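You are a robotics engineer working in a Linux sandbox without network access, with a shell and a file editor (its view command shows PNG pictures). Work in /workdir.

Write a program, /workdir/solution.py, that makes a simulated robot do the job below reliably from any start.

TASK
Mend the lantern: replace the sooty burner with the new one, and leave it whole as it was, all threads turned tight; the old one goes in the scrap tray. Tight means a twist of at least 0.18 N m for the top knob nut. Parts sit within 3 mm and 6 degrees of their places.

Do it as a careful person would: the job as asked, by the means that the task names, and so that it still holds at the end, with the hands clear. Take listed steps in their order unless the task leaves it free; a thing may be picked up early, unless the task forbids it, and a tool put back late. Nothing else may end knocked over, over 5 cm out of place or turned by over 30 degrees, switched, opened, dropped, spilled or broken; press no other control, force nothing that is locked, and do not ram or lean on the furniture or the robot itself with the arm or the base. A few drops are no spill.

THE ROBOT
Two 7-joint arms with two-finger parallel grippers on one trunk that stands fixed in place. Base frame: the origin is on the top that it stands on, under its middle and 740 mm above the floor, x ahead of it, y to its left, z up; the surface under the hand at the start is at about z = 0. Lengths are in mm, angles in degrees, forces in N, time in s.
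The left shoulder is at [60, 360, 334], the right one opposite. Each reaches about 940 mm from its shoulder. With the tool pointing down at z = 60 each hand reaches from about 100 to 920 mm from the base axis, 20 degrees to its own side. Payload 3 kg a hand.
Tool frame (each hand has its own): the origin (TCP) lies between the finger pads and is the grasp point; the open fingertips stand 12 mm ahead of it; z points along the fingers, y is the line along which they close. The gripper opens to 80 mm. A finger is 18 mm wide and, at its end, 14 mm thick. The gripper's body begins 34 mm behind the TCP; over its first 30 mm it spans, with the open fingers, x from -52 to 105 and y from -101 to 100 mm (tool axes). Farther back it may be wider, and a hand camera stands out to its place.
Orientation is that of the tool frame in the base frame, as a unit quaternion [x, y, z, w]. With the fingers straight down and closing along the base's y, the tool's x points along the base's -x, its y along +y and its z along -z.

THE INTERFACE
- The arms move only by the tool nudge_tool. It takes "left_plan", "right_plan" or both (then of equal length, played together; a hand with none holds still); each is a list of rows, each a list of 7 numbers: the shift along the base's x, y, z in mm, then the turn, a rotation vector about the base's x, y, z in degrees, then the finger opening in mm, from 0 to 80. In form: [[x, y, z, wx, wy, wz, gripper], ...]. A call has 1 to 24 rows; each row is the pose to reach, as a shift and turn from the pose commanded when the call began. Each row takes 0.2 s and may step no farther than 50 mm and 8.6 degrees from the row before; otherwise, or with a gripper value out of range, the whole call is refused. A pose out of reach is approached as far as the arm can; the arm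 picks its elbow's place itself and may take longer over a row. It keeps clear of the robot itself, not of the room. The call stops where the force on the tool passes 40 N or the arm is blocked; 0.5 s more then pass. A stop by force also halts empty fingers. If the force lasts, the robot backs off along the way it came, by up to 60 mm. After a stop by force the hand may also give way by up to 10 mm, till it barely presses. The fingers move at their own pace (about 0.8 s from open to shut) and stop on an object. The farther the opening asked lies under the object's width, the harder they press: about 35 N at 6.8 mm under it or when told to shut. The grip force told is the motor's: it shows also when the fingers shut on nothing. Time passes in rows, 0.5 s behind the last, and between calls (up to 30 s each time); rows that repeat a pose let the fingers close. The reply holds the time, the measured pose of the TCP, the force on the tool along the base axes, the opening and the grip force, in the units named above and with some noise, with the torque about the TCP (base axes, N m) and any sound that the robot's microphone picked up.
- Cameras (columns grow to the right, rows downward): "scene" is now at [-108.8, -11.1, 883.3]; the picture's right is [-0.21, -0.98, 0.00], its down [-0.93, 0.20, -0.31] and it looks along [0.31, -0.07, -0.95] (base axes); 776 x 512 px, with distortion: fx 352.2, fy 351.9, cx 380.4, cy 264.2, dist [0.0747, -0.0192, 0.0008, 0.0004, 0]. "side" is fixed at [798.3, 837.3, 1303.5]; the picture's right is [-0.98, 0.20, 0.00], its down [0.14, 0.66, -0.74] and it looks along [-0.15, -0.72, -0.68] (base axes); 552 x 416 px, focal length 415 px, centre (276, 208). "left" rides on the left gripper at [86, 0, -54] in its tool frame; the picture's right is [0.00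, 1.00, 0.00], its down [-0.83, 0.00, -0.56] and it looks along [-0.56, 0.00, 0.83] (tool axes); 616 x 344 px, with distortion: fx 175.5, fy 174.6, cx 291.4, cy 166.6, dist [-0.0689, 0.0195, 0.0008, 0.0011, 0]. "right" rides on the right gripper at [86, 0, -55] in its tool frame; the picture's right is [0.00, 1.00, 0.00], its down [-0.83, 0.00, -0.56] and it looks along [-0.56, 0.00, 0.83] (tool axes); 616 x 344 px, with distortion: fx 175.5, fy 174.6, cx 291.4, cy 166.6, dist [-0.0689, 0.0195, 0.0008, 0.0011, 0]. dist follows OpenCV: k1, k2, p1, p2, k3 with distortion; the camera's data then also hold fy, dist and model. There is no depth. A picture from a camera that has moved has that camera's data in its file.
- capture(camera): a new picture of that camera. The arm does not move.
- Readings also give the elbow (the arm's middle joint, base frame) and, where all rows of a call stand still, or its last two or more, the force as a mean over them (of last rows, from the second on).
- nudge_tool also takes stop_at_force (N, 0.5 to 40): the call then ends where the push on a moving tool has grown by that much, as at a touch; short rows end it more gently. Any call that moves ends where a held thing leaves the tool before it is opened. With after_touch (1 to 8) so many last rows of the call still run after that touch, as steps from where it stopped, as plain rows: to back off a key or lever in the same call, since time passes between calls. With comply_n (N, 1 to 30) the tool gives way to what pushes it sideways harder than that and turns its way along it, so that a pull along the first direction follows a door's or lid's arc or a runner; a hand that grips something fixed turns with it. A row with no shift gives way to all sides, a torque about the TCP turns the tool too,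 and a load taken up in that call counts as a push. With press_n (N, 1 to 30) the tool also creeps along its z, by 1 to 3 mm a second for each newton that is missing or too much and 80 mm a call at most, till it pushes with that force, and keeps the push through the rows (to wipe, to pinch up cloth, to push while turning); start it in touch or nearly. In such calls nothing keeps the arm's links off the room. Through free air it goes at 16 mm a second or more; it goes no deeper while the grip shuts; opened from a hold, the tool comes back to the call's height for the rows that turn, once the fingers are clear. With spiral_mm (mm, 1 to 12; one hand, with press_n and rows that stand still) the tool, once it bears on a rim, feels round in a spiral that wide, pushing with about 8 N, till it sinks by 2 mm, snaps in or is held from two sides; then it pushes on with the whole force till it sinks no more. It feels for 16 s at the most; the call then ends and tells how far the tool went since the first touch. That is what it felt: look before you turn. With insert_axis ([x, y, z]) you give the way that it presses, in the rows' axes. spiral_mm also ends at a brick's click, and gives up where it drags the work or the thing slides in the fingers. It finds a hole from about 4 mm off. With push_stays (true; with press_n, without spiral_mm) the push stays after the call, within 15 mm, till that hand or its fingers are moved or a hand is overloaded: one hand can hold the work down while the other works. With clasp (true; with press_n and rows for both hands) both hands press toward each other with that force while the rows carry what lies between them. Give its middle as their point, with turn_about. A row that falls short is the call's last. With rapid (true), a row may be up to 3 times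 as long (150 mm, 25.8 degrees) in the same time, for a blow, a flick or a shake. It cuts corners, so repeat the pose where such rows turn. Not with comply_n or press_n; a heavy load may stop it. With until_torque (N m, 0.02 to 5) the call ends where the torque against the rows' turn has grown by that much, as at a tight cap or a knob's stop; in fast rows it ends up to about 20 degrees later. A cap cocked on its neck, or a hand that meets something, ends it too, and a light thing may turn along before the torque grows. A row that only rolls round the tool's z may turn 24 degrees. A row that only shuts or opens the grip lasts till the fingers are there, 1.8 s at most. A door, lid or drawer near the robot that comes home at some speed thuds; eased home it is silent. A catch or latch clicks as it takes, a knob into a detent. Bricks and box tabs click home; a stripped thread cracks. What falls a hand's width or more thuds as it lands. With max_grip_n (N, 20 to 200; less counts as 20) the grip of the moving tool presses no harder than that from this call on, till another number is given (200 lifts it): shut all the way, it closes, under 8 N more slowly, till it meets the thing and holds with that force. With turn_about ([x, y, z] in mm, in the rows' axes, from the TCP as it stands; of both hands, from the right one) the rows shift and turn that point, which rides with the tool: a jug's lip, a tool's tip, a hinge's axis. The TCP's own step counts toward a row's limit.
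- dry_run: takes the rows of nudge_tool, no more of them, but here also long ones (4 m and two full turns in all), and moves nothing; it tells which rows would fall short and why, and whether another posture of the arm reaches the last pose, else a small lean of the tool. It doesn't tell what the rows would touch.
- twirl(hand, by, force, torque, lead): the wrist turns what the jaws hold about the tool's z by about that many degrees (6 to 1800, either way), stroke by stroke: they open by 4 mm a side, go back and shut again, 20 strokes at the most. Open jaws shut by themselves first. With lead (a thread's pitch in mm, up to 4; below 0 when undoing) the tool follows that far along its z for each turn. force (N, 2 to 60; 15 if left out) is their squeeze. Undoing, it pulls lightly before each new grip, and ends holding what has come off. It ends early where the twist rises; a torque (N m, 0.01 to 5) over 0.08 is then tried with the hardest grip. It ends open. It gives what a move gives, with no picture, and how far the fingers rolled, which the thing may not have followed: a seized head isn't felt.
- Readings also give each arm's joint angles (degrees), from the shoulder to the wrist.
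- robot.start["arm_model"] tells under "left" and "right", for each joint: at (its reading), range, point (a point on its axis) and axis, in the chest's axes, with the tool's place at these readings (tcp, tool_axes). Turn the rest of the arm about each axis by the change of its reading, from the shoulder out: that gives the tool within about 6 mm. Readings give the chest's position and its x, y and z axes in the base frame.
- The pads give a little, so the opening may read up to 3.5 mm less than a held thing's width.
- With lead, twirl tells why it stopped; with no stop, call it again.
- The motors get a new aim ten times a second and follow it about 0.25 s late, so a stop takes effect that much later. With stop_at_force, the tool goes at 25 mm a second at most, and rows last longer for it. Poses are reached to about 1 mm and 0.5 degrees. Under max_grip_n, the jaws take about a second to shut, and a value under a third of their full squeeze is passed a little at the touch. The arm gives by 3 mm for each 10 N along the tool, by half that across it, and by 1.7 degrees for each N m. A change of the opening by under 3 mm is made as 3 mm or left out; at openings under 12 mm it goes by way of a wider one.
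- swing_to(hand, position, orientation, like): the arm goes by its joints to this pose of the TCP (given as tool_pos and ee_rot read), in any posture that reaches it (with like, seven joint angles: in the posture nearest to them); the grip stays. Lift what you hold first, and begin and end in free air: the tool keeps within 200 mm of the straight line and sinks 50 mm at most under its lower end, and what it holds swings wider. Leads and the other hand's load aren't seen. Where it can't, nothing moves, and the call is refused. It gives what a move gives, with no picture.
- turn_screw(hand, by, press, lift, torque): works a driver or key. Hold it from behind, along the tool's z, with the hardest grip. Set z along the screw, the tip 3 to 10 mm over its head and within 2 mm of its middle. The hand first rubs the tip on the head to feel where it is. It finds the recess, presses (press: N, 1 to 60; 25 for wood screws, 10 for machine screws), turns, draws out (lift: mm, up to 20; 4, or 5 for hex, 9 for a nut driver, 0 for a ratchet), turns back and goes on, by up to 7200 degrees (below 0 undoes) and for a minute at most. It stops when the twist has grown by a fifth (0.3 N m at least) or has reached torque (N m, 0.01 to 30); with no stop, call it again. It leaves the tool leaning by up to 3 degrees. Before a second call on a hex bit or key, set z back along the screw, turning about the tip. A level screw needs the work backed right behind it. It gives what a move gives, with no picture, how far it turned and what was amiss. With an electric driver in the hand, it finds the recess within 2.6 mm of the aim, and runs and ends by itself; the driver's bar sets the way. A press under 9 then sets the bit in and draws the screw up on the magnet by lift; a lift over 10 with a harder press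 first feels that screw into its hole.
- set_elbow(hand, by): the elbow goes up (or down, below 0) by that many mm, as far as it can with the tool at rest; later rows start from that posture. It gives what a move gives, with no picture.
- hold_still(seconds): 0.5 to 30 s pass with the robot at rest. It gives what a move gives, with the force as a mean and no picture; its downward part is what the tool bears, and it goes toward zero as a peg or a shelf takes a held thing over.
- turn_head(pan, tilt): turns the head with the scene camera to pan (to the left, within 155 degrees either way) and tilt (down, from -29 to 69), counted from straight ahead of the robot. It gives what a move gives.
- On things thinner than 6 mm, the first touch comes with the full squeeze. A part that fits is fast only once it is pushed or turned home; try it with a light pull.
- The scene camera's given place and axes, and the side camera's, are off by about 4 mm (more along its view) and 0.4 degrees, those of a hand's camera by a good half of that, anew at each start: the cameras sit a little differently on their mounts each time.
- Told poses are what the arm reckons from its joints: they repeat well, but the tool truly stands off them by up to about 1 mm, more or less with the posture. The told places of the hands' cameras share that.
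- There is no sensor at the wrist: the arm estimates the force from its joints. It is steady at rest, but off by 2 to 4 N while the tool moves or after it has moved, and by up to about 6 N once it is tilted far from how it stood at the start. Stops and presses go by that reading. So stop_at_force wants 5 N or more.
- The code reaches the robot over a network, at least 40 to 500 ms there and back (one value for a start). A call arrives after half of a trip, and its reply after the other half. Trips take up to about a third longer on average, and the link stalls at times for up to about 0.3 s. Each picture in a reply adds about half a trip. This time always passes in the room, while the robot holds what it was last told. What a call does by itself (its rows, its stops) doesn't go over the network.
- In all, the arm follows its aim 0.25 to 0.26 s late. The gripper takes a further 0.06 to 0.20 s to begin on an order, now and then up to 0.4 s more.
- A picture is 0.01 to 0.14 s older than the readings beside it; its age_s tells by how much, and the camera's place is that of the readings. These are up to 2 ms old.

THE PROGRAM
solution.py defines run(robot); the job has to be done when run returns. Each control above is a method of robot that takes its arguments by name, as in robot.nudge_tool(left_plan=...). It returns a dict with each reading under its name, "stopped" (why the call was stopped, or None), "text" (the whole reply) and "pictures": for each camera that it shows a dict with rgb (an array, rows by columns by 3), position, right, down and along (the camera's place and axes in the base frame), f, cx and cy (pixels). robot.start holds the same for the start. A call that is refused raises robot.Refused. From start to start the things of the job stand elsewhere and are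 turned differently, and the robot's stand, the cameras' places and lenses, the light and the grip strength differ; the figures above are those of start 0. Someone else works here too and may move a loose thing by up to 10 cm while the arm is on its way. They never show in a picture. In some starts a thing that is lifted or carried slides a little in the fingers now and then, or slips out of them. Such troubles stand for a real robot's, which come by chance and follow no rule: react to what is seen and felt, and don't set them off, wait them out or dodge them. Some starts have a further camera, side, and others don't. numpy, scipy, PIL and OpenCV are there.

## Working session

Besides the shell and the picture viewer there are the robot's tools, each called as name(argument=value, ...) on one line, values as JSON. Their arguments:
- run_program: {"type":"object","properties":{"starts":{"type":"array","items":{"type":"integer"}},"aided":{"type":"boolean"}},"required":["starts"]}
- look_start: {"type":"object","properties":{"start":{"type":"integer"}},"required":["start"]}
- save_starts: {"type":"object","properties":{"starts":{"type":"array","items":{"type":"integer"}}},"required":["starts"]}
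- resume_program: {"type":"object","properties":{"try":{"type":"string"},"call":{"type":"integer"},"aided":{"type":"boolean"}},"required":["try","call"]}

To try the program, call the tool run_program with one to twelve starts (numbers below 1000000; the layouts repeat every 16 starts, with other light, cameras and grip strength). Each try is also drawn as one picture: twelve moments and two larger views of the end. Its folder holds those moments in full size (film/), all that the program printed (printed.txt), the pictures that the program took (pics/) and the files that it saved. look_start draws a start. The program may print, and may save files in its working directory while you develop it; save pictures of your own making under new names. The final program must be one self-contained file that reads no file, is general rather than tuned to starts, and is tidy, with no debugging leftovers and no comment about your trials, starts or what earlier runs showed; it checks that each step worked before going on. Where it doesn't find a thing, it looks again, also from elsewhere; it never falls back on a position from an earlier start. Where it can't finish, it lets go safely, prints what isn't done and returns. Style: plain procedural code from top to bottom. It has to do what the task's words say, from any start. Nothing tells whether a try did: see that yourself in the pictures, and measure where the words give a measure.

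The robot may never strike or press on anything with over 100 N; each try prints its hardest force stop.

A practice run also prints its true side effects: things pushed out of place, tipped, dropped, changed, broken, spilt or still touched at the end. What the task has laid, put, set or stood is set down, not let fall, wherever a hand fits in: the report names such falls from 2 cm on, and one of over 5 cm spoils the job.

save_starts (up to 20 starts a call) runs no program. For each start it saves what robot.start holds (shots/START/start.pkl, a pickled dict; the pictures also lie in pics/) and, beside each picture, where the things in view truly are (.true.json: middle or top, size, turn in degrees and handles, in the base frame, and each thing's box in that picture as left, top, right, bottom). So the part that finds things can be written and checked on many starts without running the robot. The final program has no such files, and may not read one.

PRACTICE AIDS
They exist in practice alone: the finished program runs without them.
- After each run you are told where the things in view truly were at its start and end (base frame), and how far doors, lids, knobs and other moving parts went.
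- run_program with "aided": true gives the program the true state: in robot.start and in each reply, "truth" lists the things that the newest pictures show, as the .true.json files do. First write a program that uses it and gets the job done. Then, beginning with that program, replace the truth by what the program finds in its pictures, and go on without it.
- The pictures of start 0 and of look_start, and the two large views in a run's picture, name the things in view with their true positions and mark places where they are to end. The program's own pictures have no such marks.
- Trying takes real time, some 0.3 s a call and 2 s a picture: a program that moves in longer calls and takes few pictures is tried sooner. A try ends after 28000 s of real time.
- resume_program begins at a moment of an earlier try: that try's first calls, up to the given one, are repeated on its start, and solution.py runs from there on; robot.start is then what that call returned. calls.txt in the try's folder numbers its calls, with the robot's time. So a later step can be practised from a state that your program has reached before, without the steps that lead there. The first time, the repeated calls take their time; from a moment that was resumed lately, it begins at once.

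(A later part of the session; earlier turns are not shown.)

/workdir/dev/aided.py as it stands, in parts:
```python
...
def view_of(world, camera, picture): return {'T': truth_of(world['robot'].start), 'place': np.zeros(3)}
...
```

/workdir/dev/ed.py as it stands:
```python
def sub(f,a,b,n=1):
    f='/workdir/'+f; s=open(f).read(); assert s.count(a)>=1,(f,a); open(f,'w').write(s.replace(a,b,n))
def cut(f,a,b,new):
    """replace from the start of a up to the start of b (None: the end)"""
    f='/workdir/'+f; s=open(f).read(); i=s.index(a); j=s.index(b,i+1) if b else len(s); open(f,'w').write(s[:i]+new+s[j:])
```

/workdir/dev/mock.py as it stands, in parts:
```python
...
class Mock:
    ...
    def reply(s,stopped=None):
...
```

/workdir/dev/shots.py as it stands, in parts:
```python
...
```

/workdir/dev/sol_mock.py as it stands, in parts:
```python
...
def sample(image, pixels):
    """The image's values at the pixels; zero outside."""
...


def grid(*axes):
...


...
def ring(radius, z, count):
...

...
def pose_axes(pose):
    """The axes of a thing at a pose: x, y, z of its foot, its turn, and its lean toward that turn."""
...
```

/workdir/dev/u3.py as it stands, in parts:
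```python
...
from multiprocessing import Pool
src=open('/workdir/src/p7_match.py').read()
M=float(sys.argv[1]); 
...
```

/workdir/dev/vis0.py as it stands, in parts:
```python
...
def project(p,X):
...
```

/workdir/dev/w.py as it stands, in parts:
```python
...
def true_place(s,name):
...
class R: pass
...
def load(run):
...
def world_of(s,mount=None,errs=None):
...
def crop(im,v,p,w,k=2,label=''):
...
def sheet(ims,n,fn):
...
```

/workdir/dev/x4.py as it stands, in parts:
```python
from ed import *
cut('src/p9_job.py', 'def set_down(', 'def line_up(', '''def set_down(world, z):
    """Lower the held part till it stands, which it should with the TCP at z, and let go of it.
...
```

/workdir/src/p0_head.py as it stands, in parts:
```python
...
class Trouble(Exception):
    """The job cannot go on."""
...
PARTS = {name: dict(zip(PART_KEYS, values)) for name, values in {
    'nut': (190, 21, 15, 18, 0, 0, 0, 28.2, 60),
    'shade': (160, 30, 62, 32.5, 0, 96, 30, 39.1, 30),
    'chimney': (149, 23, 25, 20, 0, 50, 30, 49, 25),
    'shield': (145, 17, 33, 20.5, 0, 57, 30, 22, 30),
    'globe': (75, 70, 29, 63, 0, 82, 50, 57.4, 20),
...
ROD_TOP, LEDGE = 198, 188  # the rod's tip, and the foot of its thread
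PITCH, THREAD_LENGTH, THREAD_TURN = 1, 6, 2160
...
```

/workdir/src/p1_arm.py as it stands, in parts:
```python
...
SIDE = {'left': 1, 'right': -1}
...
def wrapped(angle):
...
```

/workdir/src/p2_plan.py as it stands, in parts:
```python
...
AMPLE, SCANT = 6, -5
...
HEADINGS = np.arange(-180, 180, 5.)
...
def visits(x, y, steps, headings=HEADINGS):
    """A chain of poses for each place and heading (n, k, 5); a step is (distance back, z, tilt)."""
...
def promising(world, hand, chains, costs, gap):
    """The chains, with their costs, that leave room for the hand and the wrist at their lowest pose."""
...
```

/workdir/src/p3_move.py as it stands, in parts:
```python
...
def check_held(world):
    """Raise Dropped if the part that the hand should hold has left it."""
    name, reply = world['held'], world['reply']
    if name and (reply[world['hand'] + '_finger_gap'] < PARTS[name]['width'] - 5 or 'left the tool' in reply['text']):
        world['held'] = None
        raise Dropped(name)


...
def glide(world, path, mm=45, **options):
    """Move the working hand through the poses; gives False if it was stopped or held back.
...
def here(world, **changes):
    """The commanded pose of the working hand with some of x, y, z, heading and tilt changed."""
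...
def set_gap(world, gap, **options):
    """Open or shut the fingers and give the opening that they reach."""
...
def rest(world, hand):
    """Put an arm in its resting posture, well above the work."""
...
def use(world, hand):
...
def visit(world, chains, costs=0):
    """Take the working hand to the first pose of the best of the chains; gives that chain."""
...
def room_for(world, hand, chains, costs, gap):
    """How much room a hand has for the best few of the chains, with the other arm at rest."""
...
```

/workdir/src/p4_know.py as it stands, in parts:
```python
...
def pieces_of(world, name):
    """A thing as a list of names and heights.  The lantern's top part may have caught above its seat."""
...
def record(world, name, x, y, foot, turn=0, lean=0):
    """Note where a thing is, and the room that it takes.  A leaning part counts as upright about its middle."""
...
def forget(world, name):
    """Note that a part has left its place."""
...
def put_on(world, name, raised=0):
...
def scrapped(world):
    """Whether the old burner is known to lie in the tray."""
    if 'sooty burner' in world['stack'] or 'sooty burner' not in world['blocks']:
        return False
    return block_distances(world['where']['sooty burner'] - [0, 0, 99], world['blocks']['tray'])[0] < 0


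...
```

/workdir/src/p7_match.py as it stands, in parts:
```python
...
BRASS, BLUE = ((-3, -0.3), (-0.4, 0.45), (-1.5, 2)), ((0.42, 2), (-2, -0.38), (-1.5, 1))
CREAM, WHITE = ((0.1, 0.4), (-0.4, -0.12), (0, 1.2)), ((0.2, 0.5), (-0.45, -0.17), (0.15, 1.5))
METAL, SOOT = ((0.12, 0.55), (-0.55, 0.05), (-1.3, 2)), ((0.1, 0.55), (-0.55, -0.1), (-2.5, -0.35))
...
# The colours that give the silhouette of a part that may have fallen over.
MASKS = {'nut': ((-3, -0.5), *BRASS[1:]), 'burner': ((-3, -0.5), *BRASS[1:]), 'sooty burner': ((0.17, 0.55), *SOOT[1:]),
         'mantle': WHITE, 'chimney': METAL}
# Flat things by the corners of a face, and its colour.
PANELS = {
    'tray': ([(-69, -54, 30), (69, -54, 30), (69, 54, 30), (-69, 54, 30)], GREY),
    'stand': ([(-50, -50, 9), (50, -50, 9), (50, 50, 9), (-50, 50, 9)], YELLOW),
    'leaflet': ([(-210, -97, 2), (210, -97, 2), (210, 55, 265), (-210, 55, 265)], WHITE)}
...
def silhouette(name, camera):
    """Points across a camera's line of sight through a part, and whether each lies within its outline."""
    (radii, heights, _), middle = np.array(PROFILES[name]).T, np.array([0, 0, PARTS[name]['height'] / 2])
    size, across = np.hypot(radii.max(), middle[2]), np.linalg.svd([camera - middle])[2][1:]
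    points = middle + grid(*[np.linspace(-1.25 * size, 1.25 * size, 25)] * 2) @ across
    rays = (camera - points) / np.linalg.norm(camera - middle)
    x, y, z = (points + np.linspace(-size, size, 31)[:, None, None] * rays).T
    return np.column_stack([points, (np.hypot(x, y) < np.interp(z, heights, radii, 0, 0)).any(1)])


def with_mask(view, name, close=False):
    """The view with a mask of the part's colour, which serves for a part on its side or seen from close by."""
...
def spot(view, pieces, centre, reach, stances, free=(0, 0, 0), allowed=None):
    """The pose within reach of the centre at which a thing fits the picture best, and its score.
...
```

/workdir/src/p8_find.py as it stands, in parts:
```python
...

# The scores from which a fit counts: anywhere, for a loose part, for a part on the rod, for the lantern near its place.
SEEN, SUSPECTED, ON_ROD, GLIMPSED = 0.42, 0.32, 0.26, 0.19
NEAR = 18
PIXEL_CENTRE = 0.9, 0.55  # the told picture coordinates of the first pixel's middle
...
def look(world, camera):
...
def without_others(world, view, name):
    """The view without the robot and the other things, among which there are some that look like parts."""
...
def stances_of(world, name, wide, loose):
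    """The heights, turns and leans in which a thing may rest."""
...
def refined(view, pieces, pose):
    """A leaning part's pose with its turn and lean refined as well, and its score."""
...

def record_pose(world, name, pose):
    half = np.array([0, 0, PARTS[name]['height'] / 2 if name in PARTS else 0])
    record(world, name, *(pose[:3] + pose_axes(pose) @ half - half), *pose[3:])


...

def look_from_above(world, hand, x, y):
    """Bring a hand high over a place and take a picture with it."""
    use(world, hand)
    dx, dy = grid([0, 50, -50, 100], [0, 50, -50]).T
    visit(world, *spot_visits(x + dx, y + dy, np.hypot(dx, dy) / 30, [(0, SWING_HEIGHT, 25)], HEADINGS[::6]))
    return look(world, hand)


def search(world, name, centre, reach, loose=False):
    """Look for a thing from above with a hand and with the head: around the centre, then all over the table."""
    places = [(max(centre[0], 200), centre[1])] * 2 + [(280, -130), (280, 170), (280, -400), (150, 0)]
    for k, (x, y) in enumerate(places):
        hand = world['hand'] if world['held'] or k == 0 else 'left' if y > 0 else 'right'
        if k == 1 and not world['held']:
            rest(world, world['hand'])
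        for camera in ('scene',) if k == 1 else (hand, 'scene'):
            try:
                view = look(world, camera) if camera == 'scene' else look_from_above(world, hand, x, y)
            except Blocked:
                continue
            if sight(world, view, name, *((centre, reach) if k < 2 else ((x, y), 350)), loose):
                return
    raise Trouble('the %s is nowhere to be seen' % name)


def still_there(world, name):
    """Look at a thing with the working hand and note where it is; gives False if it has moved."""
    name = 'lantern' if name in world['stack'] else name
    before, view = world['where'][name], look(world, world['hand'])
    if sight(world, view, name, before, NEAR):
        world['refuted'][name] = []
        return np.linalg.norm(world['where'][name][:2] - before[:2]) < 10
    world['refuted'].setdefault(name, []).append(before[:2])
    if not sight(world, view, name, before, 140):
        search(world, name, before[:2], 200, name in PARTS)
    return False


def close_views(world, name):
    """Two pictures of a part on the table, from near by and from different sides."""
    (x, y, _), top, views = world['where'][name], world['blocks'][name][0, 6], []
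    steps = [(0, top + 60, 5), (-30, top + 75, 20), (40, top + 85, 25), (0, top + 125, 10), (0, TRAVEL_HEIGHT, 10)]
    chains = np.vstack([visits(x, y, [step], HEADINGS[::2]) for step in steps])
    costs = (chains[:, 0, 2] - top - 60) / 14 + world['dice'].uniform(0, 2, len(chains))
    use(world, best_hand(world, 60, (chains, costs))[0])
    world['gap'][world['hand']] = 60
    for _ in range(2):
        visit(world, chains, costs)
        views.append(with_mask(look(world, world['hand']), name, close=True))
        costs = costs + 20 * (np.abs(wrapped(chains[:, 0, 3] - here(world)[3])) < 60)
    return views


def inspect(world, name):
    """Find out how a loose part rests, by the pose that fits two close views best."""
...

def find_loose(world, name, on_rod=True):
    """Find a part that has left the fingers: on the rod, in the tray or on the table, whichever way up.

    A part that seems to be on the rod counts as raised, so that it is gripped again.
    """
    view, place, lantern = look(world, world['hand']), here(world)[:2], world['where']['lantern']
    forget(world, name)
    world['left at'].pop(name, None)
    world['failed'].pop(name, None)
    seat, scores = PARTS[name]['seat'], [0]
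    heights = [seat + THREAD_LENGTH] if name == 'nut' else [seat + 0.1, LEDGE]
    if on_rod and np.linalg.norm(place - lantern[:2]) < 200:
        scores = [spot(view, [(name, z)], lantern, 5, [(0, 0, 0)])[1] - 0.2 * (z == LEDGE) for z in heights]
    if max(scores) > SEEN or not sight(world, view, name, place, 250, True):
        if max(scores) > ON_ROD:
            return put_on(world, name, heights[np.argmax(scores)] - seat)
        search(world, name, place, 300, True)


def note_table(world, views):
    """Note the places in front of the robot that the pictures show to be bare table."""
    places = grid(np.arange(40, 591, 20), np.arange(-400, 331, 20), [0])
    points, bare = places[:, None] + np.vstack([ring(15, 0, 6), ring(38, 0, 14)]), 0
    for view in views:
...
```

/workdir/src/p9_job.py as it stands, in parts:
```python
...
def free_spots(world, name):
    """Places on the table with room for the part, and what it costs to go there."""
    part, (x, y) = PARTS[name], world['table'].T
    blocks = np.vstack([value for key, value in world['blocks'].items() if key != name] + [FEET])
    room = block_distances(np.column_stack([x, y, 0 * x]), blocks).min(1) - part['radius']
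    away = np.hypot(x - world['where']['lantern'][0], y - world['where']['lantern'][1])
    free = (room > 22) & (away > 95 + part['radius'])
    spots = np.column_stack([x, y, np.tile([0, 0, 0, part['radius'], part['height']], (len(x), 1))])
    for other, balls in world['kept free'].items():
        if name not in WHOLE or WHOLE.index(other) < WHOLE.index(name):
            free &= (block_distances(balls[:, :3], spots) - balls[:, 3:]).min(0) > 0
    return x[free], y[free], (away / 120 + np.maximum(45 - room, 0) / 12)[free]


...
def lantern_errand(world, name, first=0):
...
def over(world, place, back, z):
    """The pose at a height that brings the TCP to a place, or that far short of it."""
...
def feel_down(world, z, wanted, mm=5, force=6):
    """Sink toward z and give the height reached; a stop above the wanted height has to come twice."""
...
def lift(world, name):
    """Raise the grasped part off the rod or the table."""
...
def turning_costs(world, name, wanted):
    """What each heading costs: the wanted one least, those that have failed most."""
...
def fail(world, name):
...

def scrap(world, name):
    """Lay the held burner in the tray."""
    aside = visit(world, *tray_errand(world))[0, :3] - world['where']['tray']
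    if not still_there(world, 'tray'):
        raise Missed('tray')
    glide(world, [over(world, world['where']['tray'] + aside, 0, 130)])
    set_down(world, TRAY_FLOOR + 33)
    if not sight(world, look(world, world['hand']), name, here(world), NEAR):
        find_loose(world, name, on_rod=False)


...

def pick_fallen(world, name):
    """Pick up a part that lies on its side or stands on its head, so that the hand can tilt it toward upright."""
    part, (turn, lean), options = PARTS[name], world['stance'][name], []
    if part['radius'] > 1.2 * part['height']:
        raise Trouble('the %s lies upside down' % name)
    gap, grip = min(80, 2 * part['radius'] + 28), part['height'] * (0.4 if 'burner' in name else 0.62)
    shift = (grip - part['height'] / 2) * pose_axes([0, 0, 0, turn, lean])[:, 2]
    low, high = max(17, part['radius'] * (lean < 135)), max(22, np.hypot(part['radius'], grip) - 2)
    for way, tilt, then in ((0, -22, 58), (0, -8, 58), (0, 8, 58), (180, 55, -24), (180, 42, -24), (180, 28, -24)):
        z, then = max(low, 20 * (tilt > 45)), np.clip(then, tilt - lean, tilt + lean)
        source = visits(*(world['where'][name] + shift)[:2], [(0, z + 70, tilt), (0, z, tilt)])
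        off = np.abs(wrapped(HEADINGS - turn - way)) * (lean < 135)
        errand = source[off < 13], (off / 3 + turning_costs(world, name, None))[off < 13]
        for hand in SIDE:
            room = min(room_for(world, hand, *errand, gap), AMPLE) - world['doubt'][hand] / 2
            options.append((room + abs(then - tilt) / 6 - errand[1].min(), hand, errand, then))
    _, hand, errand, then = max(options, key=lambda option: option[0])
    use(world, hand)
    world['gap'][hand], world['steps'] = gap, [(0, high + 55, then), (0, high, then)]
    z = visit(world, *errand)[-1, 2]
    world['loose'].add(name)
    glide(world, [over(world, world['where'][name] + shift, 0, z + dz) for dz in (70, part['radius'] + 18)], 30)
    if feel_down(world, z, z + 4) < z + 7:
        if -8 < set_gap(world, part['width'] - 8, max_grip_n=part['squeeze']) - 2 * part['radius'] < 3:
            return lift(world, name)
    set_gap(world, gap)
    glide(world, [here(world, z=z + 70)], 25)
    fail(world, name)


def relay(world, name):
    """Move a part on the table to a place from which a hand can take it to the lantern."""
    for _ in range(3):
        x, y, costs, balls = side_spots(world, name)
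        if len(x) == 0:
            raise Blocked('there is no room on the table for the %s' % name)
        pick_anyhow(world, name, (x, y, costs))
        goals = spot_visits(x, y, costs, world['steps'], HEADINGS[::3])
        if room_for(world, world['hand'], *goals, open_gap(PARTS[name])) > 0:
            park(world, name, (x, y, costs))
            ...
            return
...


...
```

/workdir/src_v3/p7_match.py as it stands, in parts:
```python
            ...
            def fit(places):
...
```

```bash
cd /workdir/dev && cat > u5.py <<'E'
from w import *
ims=[]
np.set_printoptions(precision=2)
for run in sorted(r.split('/')[-1] for r in glob.glob('../runs/03[45]_*')):
    S=load(run); A=[s for s in S if s['label'].startswith('scrap') and s['held'] is None]
    if not A: continue
    s=A[-1]; w=world_of(s); v=view_of(w,s['camera'],s['picture']); p=true_place(s,'sooty burner')
    a=sample(v['tones'],project(v,p+np.vstack([ring(7,24,8),ring(13,14,8)]))); T=w['where']['tray']; R=pose_axes([0,0,0,*w['stance']['tray']])
    pts=T+grid(np.linspace(-55,55,9),np.linspace(-40,40,7),[4])@R.T; pts=pts[np.linalg.norm(pts-p,axis=1)>35]; px=project(v,pts); b=sample(v['tones'],px)[sample(v['free'],px)>.99]
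    print(run[-3:],'soot',np.percentile(a,[20,50,80],0).T.ravel(),'tray',np.percentile(b,[10,50,90],0).T.ravel())
    ims.append(crop(cv2.resize(s['picture']['rgb'][:,:,::-1],None,fx=1.5,fy=1.5),v,p,140,1.5,run[-3:]))
sheet(ims,6,'u5.png')
E
python3 u5.py
```

```text
100 soot [ 0.25  0.27  0.3  -0.24 -0.22 -0.19 -1.02 -0.86 -0.72] tray [ 0.38  0.39  0.41 -0.38 -0.36 -0.33 -0.68 -0.46 -0.3 ]
101 soot [ 0.24  0.27  0.29 -0.21 -0.17 -0.15 -1.25 -0.99 -0.87] tray [ 0.34  0.37  0.4  -0.36 -0.33 -0.28 -0.83 -0.58 -0.41]
102 soot [ 0.26  0.27  0.29 -0.24 -0.22 -0.21 -1.1  -0.83 -0.72] tray [ 0.37  0.4   0.41 -0.36 -0.34 -0.31 -0.74 -0.6  -0.4 ]
103 soot [ 0.25  0.27  0.29 -0.25 -0.24 -0.23 -1.13 -0.79 -0.69] tray [ 0.38  0.39  0.41 -0.37 -0.35 -0.34 -0.64 -0.42 -0.29]
104 soot [ 0.22  0.24  0.26 -0.24 -0.23 -0.22 -1.07 -0.84 -0.7 ] tray [ 0.37  0.38  0.4  -0.37 -0.34 -0.33 -0.69 -0.48 -0.34]
105 soot [ 0.26  0.29  0.32 -0.25 -0.23 -0.22 -1.22 -0.76 -0.62] tray [ 0.41  0.43  0.45 -0.4  -0.37 -0.34 -0.76 -0.46 -0.3 ]
107 soot [ 0.25  0.28  0.3  -0.27 -0.25 -0.23 -1.16 -0.75 -0.66] tray [ 0.39  0.41  0.41 -0.39 -0.37 -0.35 -0.74 -0.47 -0.22]
108 soot [ 0.23  0.24  0.27 -0.24 -0.21 -0.2  -1.25 -0.82 -0.7 ] tray [ 0.38  0.4   0.42 -0.38 -0.36 -0.33 -0.71 -0.48 -0.33]
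110 soot [ 0.24  0.26  0.29 -0.22 -0.2  -0.18 -1.08 -0.81 -0.74] tray [ 0.38  0.42  0.44 -0.37 -0.34 -0.3  -0.86 -0.59 -0.39]
112 soot [ 0.24  0.27  0.29 -0.25 -0.22 -0.2  -1.19 -0.98 -0.76] tray [ 0.37  0.4   0.42 -0.39 -0.36 -0.31 -0.94 -0.64 -0.36]
114 soot [ 0.27  0.29  0.3  -0.26 -0.25 -0.23 -1.24 -0.73 -0.65] tray [ 0.4   0.41  0.42 -0.38 -0.37 -0.35 -0.7  -0.53 -0.32]
t99 soot [ 0.27  0.29  0.3  -0.26 -0.24 -0.23 -1.29 -0.8  -0.7 ] tray [ 0.41  0.43  0.44 -0.39 -0.37 -0.36 -0.88 -0.48 -0.27]
209 soot [ 0.23  0.25  0.29 -0.28 -0.25 -0.23 -1.16 -0.87 -0.76] tray [ 0.38  0.41  0.42 -0.4  -0.36 -0.32 -0.73 -0.52 -0.36]
210 soot [ 0.24  0.26  0.29 -0.23 -0.21 -0.18 -1.07 -0.84 -0.74] tray [ 0.38  0.4   0.43 -0.38 -0.36 -0.33 -0.76 -0.46 -0.31]
212 soot [ 0.24  0.26  0.27 -0.28 -0.23 -0.22 -0.94 -0.75 -0.66] tray [ 0.37  0.39  0.4  -0.37 -0.36 -0.34 -0.67 -0.44 -0.29]
213 soot [ 0.25  0.27  0.31 -0.24 -0.22 -0.2  -1.16 -0.83 -0.76] tray [ 0.37  0.39  0.41 -0.38 -0.34 -0.32 -0.74 -0.51 -0.38]
215 soot [ 0.24  0.28  0.31 -0.24 -0.23 -0.21 -1.1  -0.81 -0.74] tray [ 0.38  0.4   0.43 -0.39 -0.35 -0.32 -0.76 -0.5  -0.36]
218 soot [ 0.24  0.26  0.28 -0.25 -0.23 -0.21 -1.07 -0.86 -0.79] tray [ 0.38  0.39  0.4  -0.37 -0.35 -0.33 -0.74 -0.53 -0.33]
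220 soot [ 0.22  0.24  0.25 -0.22 -0.2  -0.19 -1.15 -0.95 -0.86] tray [ 0.36  0.38  0.4  -0.35 -0.33 -0.29 -0.87 -0.67 -0.52]
221 soot [ 0.25  0.27  0.31 -0.22 -0.21 -0.21 -1.15 -0.84 -0.74] tray [ 0.33  0.39  0.41 -0.36 -0.31 -0.19 -1.25 -0.71 -0.4 ]
222 soot [ 0.23  0.26  0.27 -0.24 -0.22 -0.21 -1.13 -0.89 -0.7 ] tray [ 0.36  0.39  0.4  -0.35 -0.32 -0.3  -0.85 -0.64 -0.4 ]
223 soot [ 0.27  0.29  0.3  -0.27 -0.24 -0.23 -1.15 -0.81 -0.71] tray [ 0.38  0.4   0.42 -0.37 -0.35 -0.33 -0.89 -0.58 -0.4 ]
```

View /workdir/pics/u5.png

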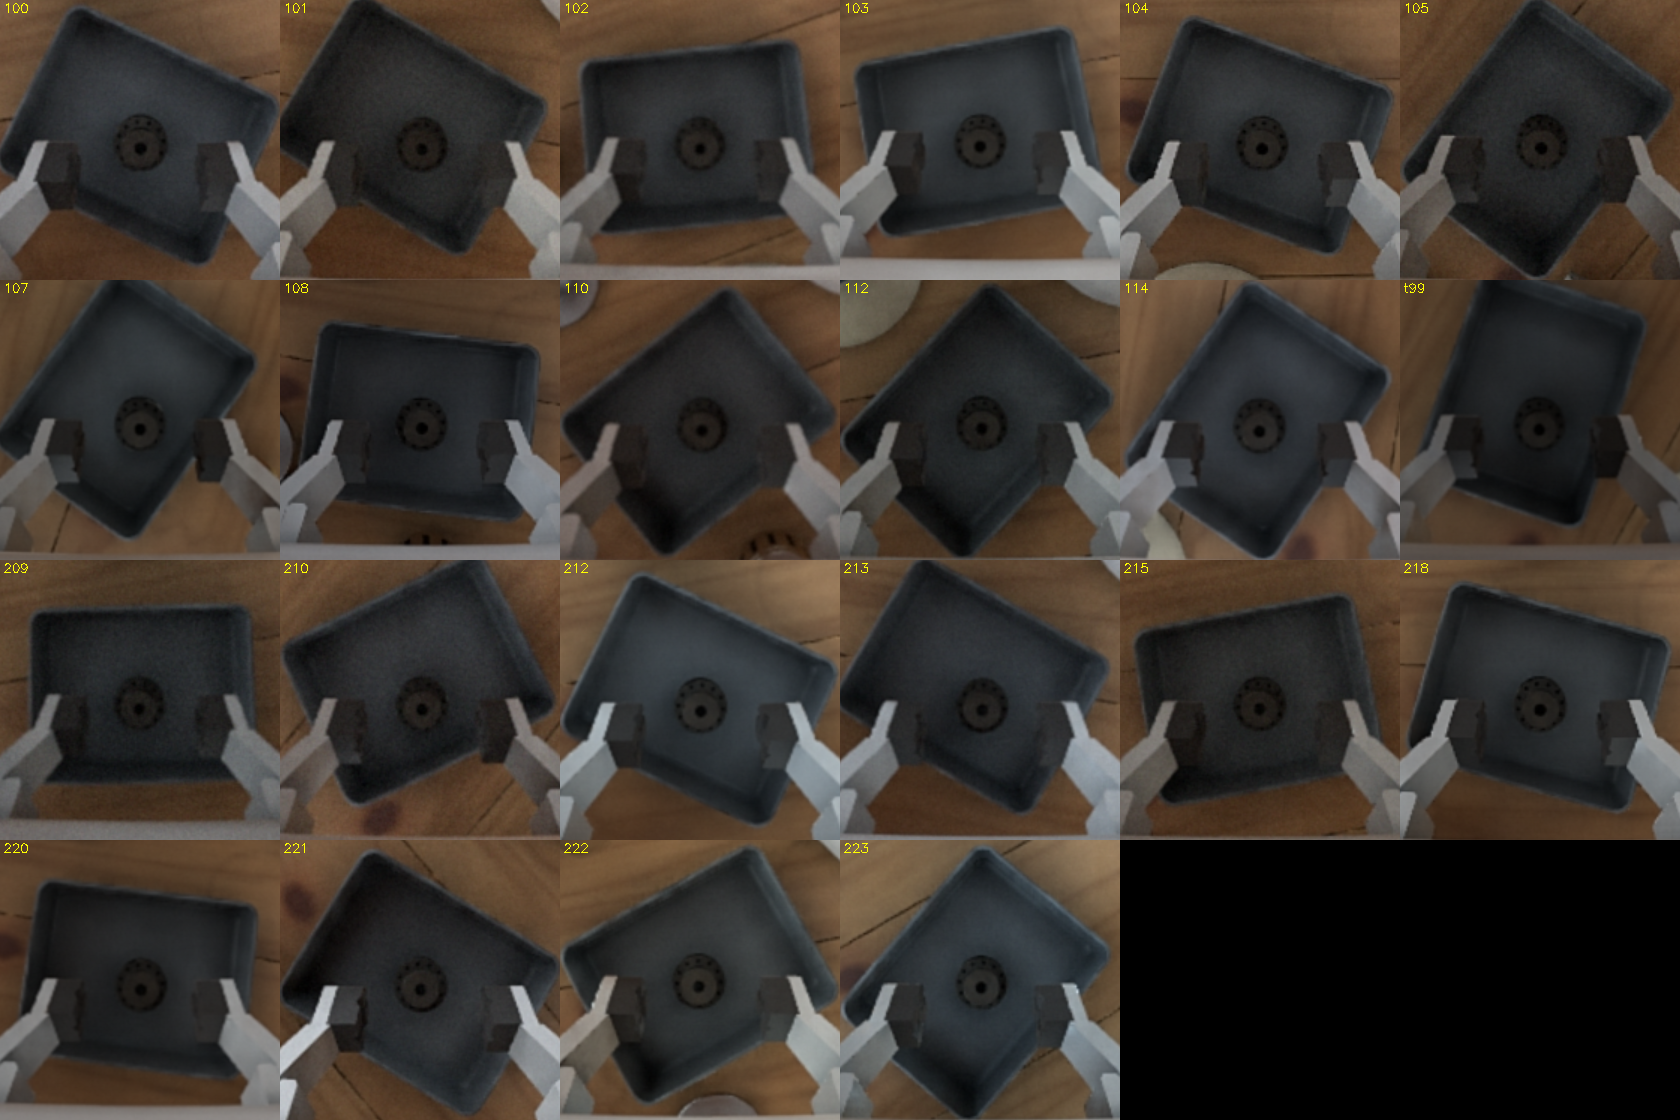

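```bash
cd /workdir/dev && cat > u6.py <<'E'
# why is a fallen part out of reach
from w import *
cases=[]
for run in ['035_start212','033_start1','033_start11','033_start12','033_start3','033_start8']:
    L=open('../runs/%s/log.txt'%run).read().split('\n'); S=load(run); call=0; op=''; seen=set()
    for l in L:
        if l.startswith('  #'): call=int(l.split()[0][1:])
        if l.startswith('> ') and not l.startswith('> rest'): op=l[2:]
        if l.startswith('SETBACK Blocked') and op.startswith(('pick_fallen','inspect','pick_any','take')):
            s=[s for s in S if s['call']<=call+1][-1]; n=op.split(' ',1)[1]
            if (op,s['call']) in seen: continue
            seen.add((op,s['call'])); w=world_of(s); print(run,op,call,w['where'][n],w['stance'][n],{k:v[:2].round() .tolist() for k,v in w['where'].items() if k not in w['stack'] and k!=n and np.linalg.norm(v-w['where'][n])<(350 if k=='leaflet' else 200)},w['stance']['leaflet'])
            x,y,_=w['where'][n]
            for tilt in (-22,0,28,55):
                row=''
                for h in range(-180,180,15):
                    ch=visits(x,y,[(0,87,tilt),(0,17+3*(tilt>45),tilt)],[h-5,h,h+5]); r=[room_for(w,hand,ch,np.zeros(3),62) for hand in SIDE]
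                    row+=' %3d'%max(r) if max(r)>-20 else '   %s'%('.' if not any(len(promising(w,hand,ch,np.zeros(3),62)[0]) for hand in SIDE) else 'a')
                print('%4d'%tilt,row)
print('    ',''.join('%4d'%h for h in range(-180,180,15)))
E
OMP_NUM_THREADS=1 timeout 500 python3 u6.py
```

```text
035_start212 pick_fallen burner 286 [414.1 263.3   4.5] (np.float64(323.2), np.float64(90.0)) {'leaflet': [341.0, -27.0], 'sooty burner': [238.0, 352.0], 'mantle': [360.0, 320.0]} (np.float64(-85.55), np.float64(0.0))
 -22    .   .   .   .   .   .   .   .   .   .   .   .   a   a  -2  -1  -2   2   0 -11 -18   .   .   .
   0    .   a   a   .   .   .   .   a   a   .   .   .   .   a   a   a   a   a   a   a   a   .   .   .
  28   -2   6   8   1  -4   0   .   .   .   .   .   .   .   .   .   .   .   .   .   .   .   .   .   .
  55    7  14  12   6   .   .   .   .   .   .   .   .   .   .   .   .   .   .   .   .   .   .   .  -3
033_start1 pick_fallen globe 366 [ 654.8 -307.8   -6.2] (np.float64(1.6), np.float64(90.0)) {} (np.float64(-81.77499999999999), np.float64(0.0))
 -22    .   .   .   .   .   .   .   .   .   .   .   .   .   .   .   .   .   .   .   .   .   .   .   .
   0    .   .   .   .   .   .   .   .   .   .   .   .   .   .   .   .   .   .   .   .   .   .   .   .
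  28    .   .   .   .   .   .   .   .   .   .   .   .   .   .   .   .   .   .   .   .   .   .   .   .
  55    .   .   .   .   .   .   .   .   .   .   .   .   .   .   .   .   .   .   .   .   .   .   .   .
033_start1 pick_fallen sooty burner 431 [ 213.7 -298.     3.4] (np.float64(123.2), np.float64(119.0)) {'lantern': [164.0, -170.0], 'mantle': [275.0, -114.0], 'globe': [165.0, -170.0], 'shield': [299.0, -180.0], 'nut': [337.0, -343.0], 'stand': [230.0, -383.0]} (np.float64(-81.77499999999999), np.float64(0.0))
 -22    .   .   .   .   .   .   .   .   a   a   .   .   .   .   .   .   .   a   .   .   .   .   .   .
   0    .   .   .   .   a   a   a   .   .   a   .   .   .   .   .   .   a   a   a   .   .   a   .   .
  28    .   .   .   .   .   .   .   .   .   .   .   .   .   .   .   .   .   .   .   .   a   a   .   .
  55    .   .   .   .   .   .   .   .   .   .   .   .   .   .   .   .   .   .   .   .   .   .   .   .
033_start11 inspect globe 276 [261.3 339.5  -6.2] (np.float64(253.6), np.float64(90.0)) {'shield': [440.0, 260.0], 'tray': [224.0, 246.0]} (np.float64(-101.175), np.float64(0.0))
 -22    .   .   .   .   .   .   .   .   .   .   .   .   .   .   .   a   a   .   .   .   .   .   .   .
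   0    .   .   .   .   a   a   a   .   .   .   .   .   .   .   .   .   a   a   a   .   .   .   .   .
  28    .   .   .   .   .   .   .   .   .   .   .   .   .   .   .   .   a   a   a   .   .   .   .   .
  55    .   .   .   .   .   .   .   .   .   .   .   .   .   .   .   .   .   .   .   .   .   .   .   .
033_start11 pick_fallen globe 299 [357. 153.   0.] (0, 0) {'leaflet': [457.0, -42.0], 'shield': [440.0, 260.0], 'chimney': [333.0, 9.0], 'tray': [224.0, 246.0]} (np.float64(-101.175), np.float64(0.0))
 -22   -1   8   3   .   .   .   .   .   .   .   .   .   .   .   .   .   .   .   .   . -11   .   .   .
   0   -1   .   .   .   .   .   .   .   .   .   .   .   .   .   .   .   .   .   .   .   .   .   .   1
  28    .   .   .   .   .   .   .   .   0   7  10   9  10  10   3   .   .   .   .   .   .   .   .   .
  55    .   .   .   .   .   .   .   .   a   a   a   5   0  -4   .   .   .   .   .   .   .   .   .   .
033_start11 pick_fallen mantle 329 [360.2 102.5  -4. ] (np.float64(177.2), np.float64(90.0)) {'leaflet': [457.0, -42.0], 'globe': [357.0, 153.0], 'shield': [440.0, 260.0], 'chimney': [333.0, 9.0], 'tray': [224.0, 246.0]} (np.float64(-101.175), np.float64(0.0))
 -22    .   .   .   .   .   .   .   .   .   .   .   .   .   .   .   .   .   .   .   .   .   .   .   .
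   0    .   .   .   .   .   .   .   .   .   .   .   .   .   .   .   .   .   .   .   .   .   .   .   .
  28    .   .   .   .   .   .   .   .   .   .   .   .   .   .   .   .   .   .   .   .   .   .   .   .
  55    .   .   .   .   .   .   .   .   .   .   .   .   .   .   .   .   .   .   .   .   .   .   .   .
033_start12 pick_fallen burner 72 [238.  130.9   4.5] (np.float64(3.1999999999999997), np.float64(90.0)) {'leaflet': [421.0, -103.0], 'tray': [235.0, 219.0]} (np.float64(-97.525), np.float64(0.0))
 -22    .   .   .   .   .   .  -9   .   .   .   .   .   .   .   .   .   .   .   .   .   .   .   .   .
   0    .   .   .   .   .   .   0   .   .   .   .   .   .   .   .   .   .   .   0   .   .   .   .   .
  28    .   .   .   .   .   .   .   .   .   .   .   .   .   .   .   .   .   .   0   .   .   .   .   .
  55    .   .   .   .   .   .   .   .   .   .   .   .   .   .   .   .   .   .  -3   .   .   .   .   .
033_start3 take globe 293 [ 106.3 -155.9   75. ] (0, 0) {'lantern': [106.0, -156.0], 'burner': [220.0, -100.0]} (np.float64(-85.82500000000002), np.float64(0.0))
 -22    a   a   a   a   a   a   a   a   a   a   a   a   a   a   .   a   a   a   a   a   .   a   a   a
   0    a   a   a   a   a   a   a   a   a   a   a   a   a   a   a   a   a   a   a   a   a   a   a   a
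  28    a   a   a   a   a   a   a   a   a   a   a   a   a   a   a   a   .   .   .   a   a   a   a   a
  55    2   2   2   1   .   .   .   .   .   .   .   .   a   a   a   .   .   .   .   .   .   1   2   2
033_start3 inspect mantle 362 [307.   71.5  -4. ] (np.float64(201.20000000000002), np.float64(90.0)) {'leaflet': [460.0, -136.0], 'globe': [140.0, 80.0], 'shield': [220.0, 40.0], 'shade': [401.0, 220.0], 'nut': [142.0, 162.0], 'tray': [240.0, 223.0], 'burner': [220.0, -100.0]} (np.float64(-85.82500000000002), np.float64(0.0))
 -22    0   0   0   0   .   .   .   .   .   .   .   .   .   .   .   .   .   .   .   .   .   .  -7   6
   0    4   0   .   .   .   .   .   .   0   .   .   .   .  -1   6   .   .   .   .   .   .   .   0   5
  28    .   .   .   .   .   .   .   0   2   5   8   9   8  10  11   4   .   .   .   .   .   .   .   .
  55    .   .   .   .   .   .   .  -3   .   .   .   .   .   .   .   .   .   .   .   .   .   .   .   .
     -180-165-150-135-120-105 -90 -75 -60 -45 -30 -15   0  15  30  45  60  75  90 105 120 135 150 165
```

```bash
cd /workdir/dev && cat aided.py topple.py top_cfg.py; wc -l mock.py; grep -n "def \|class " mock.py
```

```text
# ================================================================ development only: truth in place of vision
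TRUE = {'nut': 'top knob nut', 'shade': 'lantern shade', 'chimney': 'slotted chimney', 'shield': 'heat shield', 'globe': 'lantern globe',
        'mantle': 'gauze mantle', 'sooty burner': 'sooty burner', 'burner': 'burner', 'lantern': 'hire lantern tank', 'tray': 'scrap tray',
        'leaflet': 'lantern leaflet', 'stand': 'spare part stand'}
def truth_of(reply): return {t['name']: t for t in reply.get('truth', [])}
def note_mounts(world): pass
def view_of(world, camera, picture): return {'T': truth_of(world['robot'].start), 'place': np.zeros(3)}
def look(world, camera):
    T = truth_of(world['robot'].capture(camera=camera))
    if world['held'] and camera == world['hand']:
        t = T[TRUE[world['held']]]; world['offset'] = np.array([*t['centre'][:2], t['foot_top_z'][0]]) - tool(world, camera)[0]
    return {'T': T, 'place': np.zeros(3)}
def spot(view, pieces, centre, reach, stances):
    t = view['T'][TRUE[pieces[0][0]]]
    return None, float(np.linalg.norm(np.array(t['centre'][:2]) - centre[:2]) < reach and abs(t['foot_top_z'][0] - pieces[0][1]) < 4)
def sight(world, view, name, centre, reach, fallen=False):
    t = view['T'].get(TRUE[name])
    if t is None: return False
    c = np.array(t.get('centre', t.get('top'))); lean = t.get('tilt', 0) if name in PARTS else 0
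    if np.linalg.norm(c[:2] - centre[:2]) > reach or (lean > 45 and not fallen): return False
    record(world, name, c[0], c[1], c[2] - PARTS[name]['height'] / 2 if name in PARTS else 0, t['yaw'], lean); return True
def note_table(world, views):
    x, y = (g.ravel() for g in np.mgrid[40:591:20, -400:331:20]); a = np.radians(world['stance']['leaflet'][0]); c = world['where']['leaflet']
    uv = lambda x, y: ((x - c[0]) * np.cos(a) + (y - c[1]) * np.sin(a), (y - c[1]) * np.cos(a) - (x - c[0]) * np.sin(a))
    (u, v), (u0, v0) = uv(x, y), uv(-108, -11); s = (55 - v0) / (v - v0); hidden = (v > 0) & (np.abs(u0 + s * (u - u0)) < 235) & (883 * (1 - s) < 300)
    world['table'] = np.column_stack([x, y])[(x + .63 * y < 640) & ~hidden]

# ================================================================ development only: topple each part once
TOP = {'done': set(), 'rng': None, 'tries': {}}
_park, _place, _pf = park, place_held, pick_fallen
def topple(world, name):
    rng = TOP['rng'] = TOP['rng'] or np.random.default_rng(int(abs(world['where']['lantern'][0]) * 1000) + TOP_SEED)
    TOP['done'].add(name); part = PARTS[name]; back, z, tilt = world['steps'][-1]
    other = 58 if tilt < 15 else -27; low = rng.uniform(40, 95) + (name == 'globe') * 25
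    x, y, c = free_spots(world, name); c = c + rng.uniform(0, 2, len(c))
    chain = visit(world, *spot_visits(x, y, c, [(0, low + 60, tilt), (0, low + 50, other), (0, low, other)], HEADINGS[::3])); glide(world, chain[1:])
    print('DROP', name); world['held'] = None; set_gap(world, open_gap(part)); place = here(world)[:2]
    glide(world, [here(world, z=low + 60), here(world, z=TRAVEL_HEIGHT)], 25)
    LOG['op'] = 'view ' + name; look(world, world['hand']); look(world, 'scene')
    p = true_place(name)
    if p is not None and p[2] > -40 and TOP_VIEWS:
        for t in (-22, 55, 12):
            try: visit(world, visits(p[0], p[1], [(0, 90, t)]), rng.uniform(0, 9, len(HEADINGS))); look(world, world['hand'])
            except Blocked: pass
        glide(world, [here(world, z=TRAVEL_HEIGHT)], 25)
    raise Dropped(name)
def park(world, name, spots=None):
    if name not in TOP['done'] and name in ('nut', 'chimney', 'globe', 'mantle', 'burner'): return topple(world, name)
    return _park(world, name, spots)
def place_held(world):
    if world['held'] == 'sooty burner' and 'sooty burner' not in TOP['done']: return topple(world, 'sooty burner')
    return _place(world)
def mend(world):
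    survey(world); last, n = None, 0
    for k in range(70):
        if scrapped(world) and not TOP_ALL or world['stack'] == WHOLE and world['twist'] >= TIGHT: return
        try: next_step(world)
        except (Missed, Trouble) as e:
            bad = [p for p in TOP['done'] if p != world['held'] and p not in world['stack'] and (p not in world['blocks'] or world['stance'][p][1] > 45)]
            for p in bad:
                TOP['tries'][p] = TOP['tries'].get(p, 0) + 1
                if isinstance(e, Trouble) or TOP['tries'][p] > 5:
                    print('SETBACK GIVEUP', p, e); t = LOG['truth'].get(TRUE_NAMES[p], ([900, 900], 0))[0]; record(world, p, t[0], t[1], 0)
                    world['doubt'] = dict.fromkeys(SIDE, 0); world['prepared'] |= p == 'burner'
                    if p == 'sooty burner': return
            if isinstance(e, Trouble) and not bad: raise
TOP_SEED, TOP_VIEWS, TOP_ALL = 2, False, False
82 mock.py
5:def SAVE(*a): pass
6:class Mock:
7:    class Refused(Exception): pass
8:    def __init__(s,i,seed=0):
15:    def fk(s,h):
17:    def truth(s):
21:    def reply(s,stopped=None):
26:    def capture(s,camera): s.t+=.5; return s.reply()
27:    def hold_still(s,seconds): s.t+=seconds; return s.reply()
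28:    def dry_run(s,**k): s.t+=.3; return {'text':'ok'}
29:    def check(s,h):
34:    def swing_to(s,hand,position,orientation,like):
40:    def support(s,n,xy):
44:    def nudge_tool(s,left_plan=None,right_plan=None,**k):
```

```bash
cd /workdir/dev && cat > e5.py <<'E'
from ed import *
F='src/p8_find.py'
cut(F,'# The scores from which a fit counts','NEAR = 18','''# The scores from which a fit counts: for a loose part at once or for want of a better one, for any other thing,
# for a part on the rod, and for the lantern near its place.
SURE, SUSPECTED, SEEN, ON_ROD, GLIMPSED = 0.5, 0.32, 0.42, 0.26, 0.19
''')
cut(F,'def sight(','def look_from_above','''def best_fit(world, view, name, centre, reach, loose=False):
    """The pose within reach of the centre at which a thing fits a view best, and its score.

    A loose part may lie any way up.
    """
    wide, pieces = reach > 2 * NEAR, pieces_of(world, name)
    free = (0, 0, 0) if name not in PANELS else (0, 1.5 if name == 'leaflet' or not wide else 7, 0)
    view = with_mask(without_others(world, view, name) if wide else view, name)
    pose, score = spot(view, pieces, centre, reach, stances_of(world, name, wide, loose), free,
                       partial(may_rest, world, view, name))
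    return refined(view, pieces, pose) if score > 0.2 and 0 < pose[4] < 180 else (pose, score)


def sight(world, view, name, centre, reach, loose=False):
    """Look for a thing in a view, within reach of the centre, and note where it is; gives whether it shows."""
    pose, score = best_fit(world, view, name, centre, reach, loose)
    if score < (GLIMPSED if name == 'lantern' and reach <= NEAR else SURE if loose else SEEN):
        return False
    record_pose(world, name, pose, loose)
    return True


''')
cut(F,'def record_pose','def best_fit','''def record_pose(world, name, pose, loose=False):
    """Note the pose of a thing.  A loose part has to be inspected afterward."""
    half = np.array([0, 0, PARTS[name]['height'] / 2 if name in PARTS else 0])
    record(world, name, *(pose[:3] + pose_axes(pose) @ half - half), *pose[3:])
    if loose:
        world['loose'].add(name)


''')
cut(F,'def search(','def still_there','''def search(world, name, centre, reach, loose=False):
    """Look for a thing from above with a hand and with the head: around the centre, then all over the table."""
    places, fits = [(max(centre[0], 200), centre[1])] * 2 + [(280, -130), (280, 170), (280, -400), (150, 0)], []
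    for k, (x, y) in enumerate(places):
        hand = world['hand'] if world['held'] or k == 0 else 'left' if y > 0 else 'right'
        if k == 1 and not world['held']:
            rest(world, world['hand'])
        for camera in ('scene',) if k == 1 else (hand, 'scene'):
            try:
                view = look(world, camera) if camera == 'scene' else look_from_above(world, hand, x, y)
            except Blocked:
                continue
            fits.append(best_fit(world, view, name, *((centre, reach) if k < 2 else ((x, y), 350)), loose))
            pose, score = max(fits, key=lambda fit: fit[1])
            if score >= (SEEN if not loose else SUSPECTED if k else SURE):
                return record_pose(world, name, pose, loose)
    raise Trouble('the %s is nowhere to be seen' % name)


''')
sub(F,'''    """Two pictures of a part on the table, from near by and from different sides."""
    (x, y, _), top, views = world['where'][name], world['blocks'][name][0, 6], []
''','''    """Two pictures of a part on the table, from near by and from different sides; none if no hand can get there."""
    (x, y, _), top, views = world['where'][name], world['blocks'][name][0, 6], []
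''')
sub(F,'''    for _ in range(2):
        visit(world, chains, costs)
        views.append''','''    for _ in range(2):
        try:
            visit(world, chains, costs)
        except Blocked:
            if not views and min(world['doubt'].values()) == 0:
                raise
            break
        views.append''')
cut(F,'def find_loose','def note_table','')
F='src/p9_job.py'
sub(F,'def scrap(world','''def find_loose(world, name, on_rod=True):
    """Find a part that has left the fingers: on the table, in the tray or on the rod, whichever way up.

    A part that seems to be on the rod counts as raised, so that the fingers have to find it there.
    """
    view, place, lantern = look(world, world['hand']), here(world)[:2], world['where']['lantern']
    forget(world, name)
    world['left at'].pop(name, None)
    world['failed'].pop(name, None)
    if sight(world, view, name, place, 250, True):
        return
    if on_rod and np.linalg.norm(place - lantern[:2]) < 200:
        with suppress(Blocked):
            visit(world, *lantern_errand(world, name, 1))
        view, seat = look(world, world['hand']), PARTS[name]['seat']
        heights = [seat + THREAD_LENGTH] if name == 'nut' else [seat + 0.1, LEDGE]
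        scores = [spot(view, [(name, z)], lantern, 5, [(0, 0, 0)])[1] - 0.2 * (z == LEDGE) for z in heights]
        if max(scores) > ON_ROD:
            return put_on(world, name, heights[np.argmax(scores)] - seat)
    search(world, name, place, 300, True)


def scrap(world''')
sub(F,'''    return x[free], y[free], (away / 120 + np.maximum(45 - room, 0) / 12)[free]''',
'''    wanted = 130 if name in world['loose'] else 45
    return x[free], y[free], (away / 120 + np.maximum(wanted - room, 0) / 12)[free]''')
cut(F,'def pick_fallen','def relay','''def fallen_grips(world, name):
    """The ways to grip a part that has fallen over.

    Each has its place, the headings' deviation from the right one, the width between the fingers, and the TCP's
    height and tilt for taking it and for setting it down.  Held by its sides, the part can be tilted toward upright;
    held by its ends, it can only be moved to where there is more room.
    """
    part, middle, (turn, lean), grips = PARTS[name], world['where'][name][:2], world['stance'][name], []
    grip = part['height'] * (0.4 if 'burner' in name else 0.62)
    place = middle + (grip - part['height'] / 2) * pose_axes([0, 0, 0, turn, lean])[:2, 2]
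    low, high = max(17, part['radius'] * (lean < 135)), max(22, np.hypot(part['radius'], grip) - 2)
    for way, tilt, then in ((0, -22, 58), (0, -8, 58), (0, 8, 58), (180, 55, -24), (180, 42, -24), (180, 28, -24),
                            (0, 35, 58), (180, 0, -24)):
        off, then = np.abs(wrapped(HEADINGS - turn - way)) * (lean < 135), np.clip(then, tilt - lean, tilt + lean)
        down = high if abs(then - tilt) > 30 else low
        grips.append((place, off, 2 * part['radius'], (max(low, 20 * (tilt > 45)), tilt), (max(down, 22), then)))
    for tilt in (-20, 0, 25, 45) if lean < 135 else ():
        off = np.abs(wrapped(2 * (HEADINGS - turn - 90))) / 2
        grips.append((middle, off, part['height'], (low, tilt), (low, tilt)))
    return grips


def pick_fallen(world, name):
    """Pick up a part that lies on its side or stands on its head."""
    part, options = PARTS[name], []
    if part['radius'] > 1.2 * part['height']:
        raise Trouble('the %s lies upside down' % name)
    for place, off, width, (z, tilt), (down, then) in fallen_grips(world, name):
        source, gap = visits(*place, [(0, z + 70, tilt), (0, z, tilt)]), min(80, width + 28)
        errand = source[off < 13], (off / 3 + turning_costs(world, name, None))[off < 13]
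        for hand in SIDE:
            room = min(room_for(world, hand, *errand, gap), AMPLE) - world['dice'].uniform(0, world['doubt'][hand])
            steps = [(0, down + 55, then), (0, down, then)]
            options.append((room + abs(then - tilt) / 6 - errand[1].min(), hand, errand, width, gap, steps))
    _, hand, errand, width, gap, world['steps'] = max(options, key=lambda option: option[0])
    use(world, hand)
    world['gap'][hand] = gap
    x, y, z = visit(world, *errand)[-1, :3]
    world['loose'].add(name)
    glide(world, [here(world, x=x, y=y, z=z + dz) for dz in (70, part['radius'] + 18)], 30)
    if feel_down(world, z, z + 4) < z + 7:
        if abs(set_gap(world, min(width, part['width']) - 8, max_grip_n=part['squeeze']) - width + 1) < 6:
            return lift(world, name)
    set_gap(world, gap)
    glide(world, [here(world, z=z + 70)], 25)
    fail(world, name)


''')
sub('src/p3_move.py','''    name, reply = world['held'], world['reply']
    if name and (reply[world['hand'] + '_finger_gap'] < PARTS[name]['width'] - 5 or 'left the tool' in reply['text']):''',
'''    name, hand, reply = world['held'], world['hand'], world['reply']
    if name and (reply[hand + '_finger_gap'] < world['gap'][hand] + 3 or 'left the tool' in reply['text']):''')
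sub('src/p4_know.py','''    if 'sooty burner' in world['stack'] or 'sooty burner' not in world['blocks']:''','''    if 'sooty burner' in [*world['stack'], *world['loose']] or 'sooty burner' not in world['blocks']:''')
F='src/p7_match.py'
sub(F,'np.linspace(-1.25 * size, 1.25 * size, 25)','np.linspace(-1.45 * size, 1.45 * size, 29)')
cut(F,'MASKS = {','# Flat things',"""MASKS = {'nut': ((-3, -0.5), *BRASS[1:]), 'burner': ((-3, -0.5), *BRASS[1:]), 'mantle': WHITE, 'chimney': METAL,
         'sooty burner': ((0.17, 0.34), (-0.32, -0.1), SOOT[2])}
""")
E
python3 e5.py; grep -n "world\['gap'\]" ../src/*.py | cut -c1-170; grep -h -A8 "^> pick_fallen" ../runs/033_*/log.txt | grep -c . ; awk '/^> /{op=$2" "$3" "$4} op~/pick_fallen/ && / n1 / && $0!~/stop_/ {match($0,/\[[^]]*\]/); split(substr($0,RSTART+1,RLENGTH-2),a," "); if(a[3]<40){match($0,/ g[0-9.]+/); printf "%s%s;", substr(op,13), substr($0,RSTART,RLENGTH)}}' ../runs/033_*/log.txt
```

```text
../src/p3_move.py:41:    return np.column_stack([poses[:, :3] - place, turns, np.full(len(poses), world['gap'][world['hand']])])
../src/p3_move.py:47:    if name and (reply[hand + '_finger_gap'] < world['gap'][hand] + 3 or 'left the tool' in reply['text']):
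../src/p3_move.py:97:    world['gap'][world['hand']] = gap
../src/p3_move.py:136:    return world['gap'][world['hand']], None
../src/p8_find.py:214:    world['gap'][world['hand']] = 60
../src/p9_job.py:170:    world['gap'][world['hand']], world['steps'] = open_gap(part), table_steps(name)
../src/p9_job.py:303:    world['gap'][hand] = gap
../src/p9_job.py:357:    world['gap'][hand] = gap
../src/p9_job.py:429:    gap = world['gap'][hand] = part['width'] - 8
../src/p9_job.py:451:    world['held'], world['gap'][hand], rows[1, 6] = None, 40, 40
../src/p9_job.py:497:    world['gap'][world['hand']], world['steps'] = 50, table_steps('nut')
516
nut  g28.2;chimney  g49.0;chimney  g49.9;nut  g28.6;chimney  g49.5;burner  g31.5;burner  g31.4;nut  g27.7;mantle  g25.6;burner  g34.1;burner  g33.2;burner  g31.5;burner  g31.5;nut  g27.9;burner  g32.4;
```

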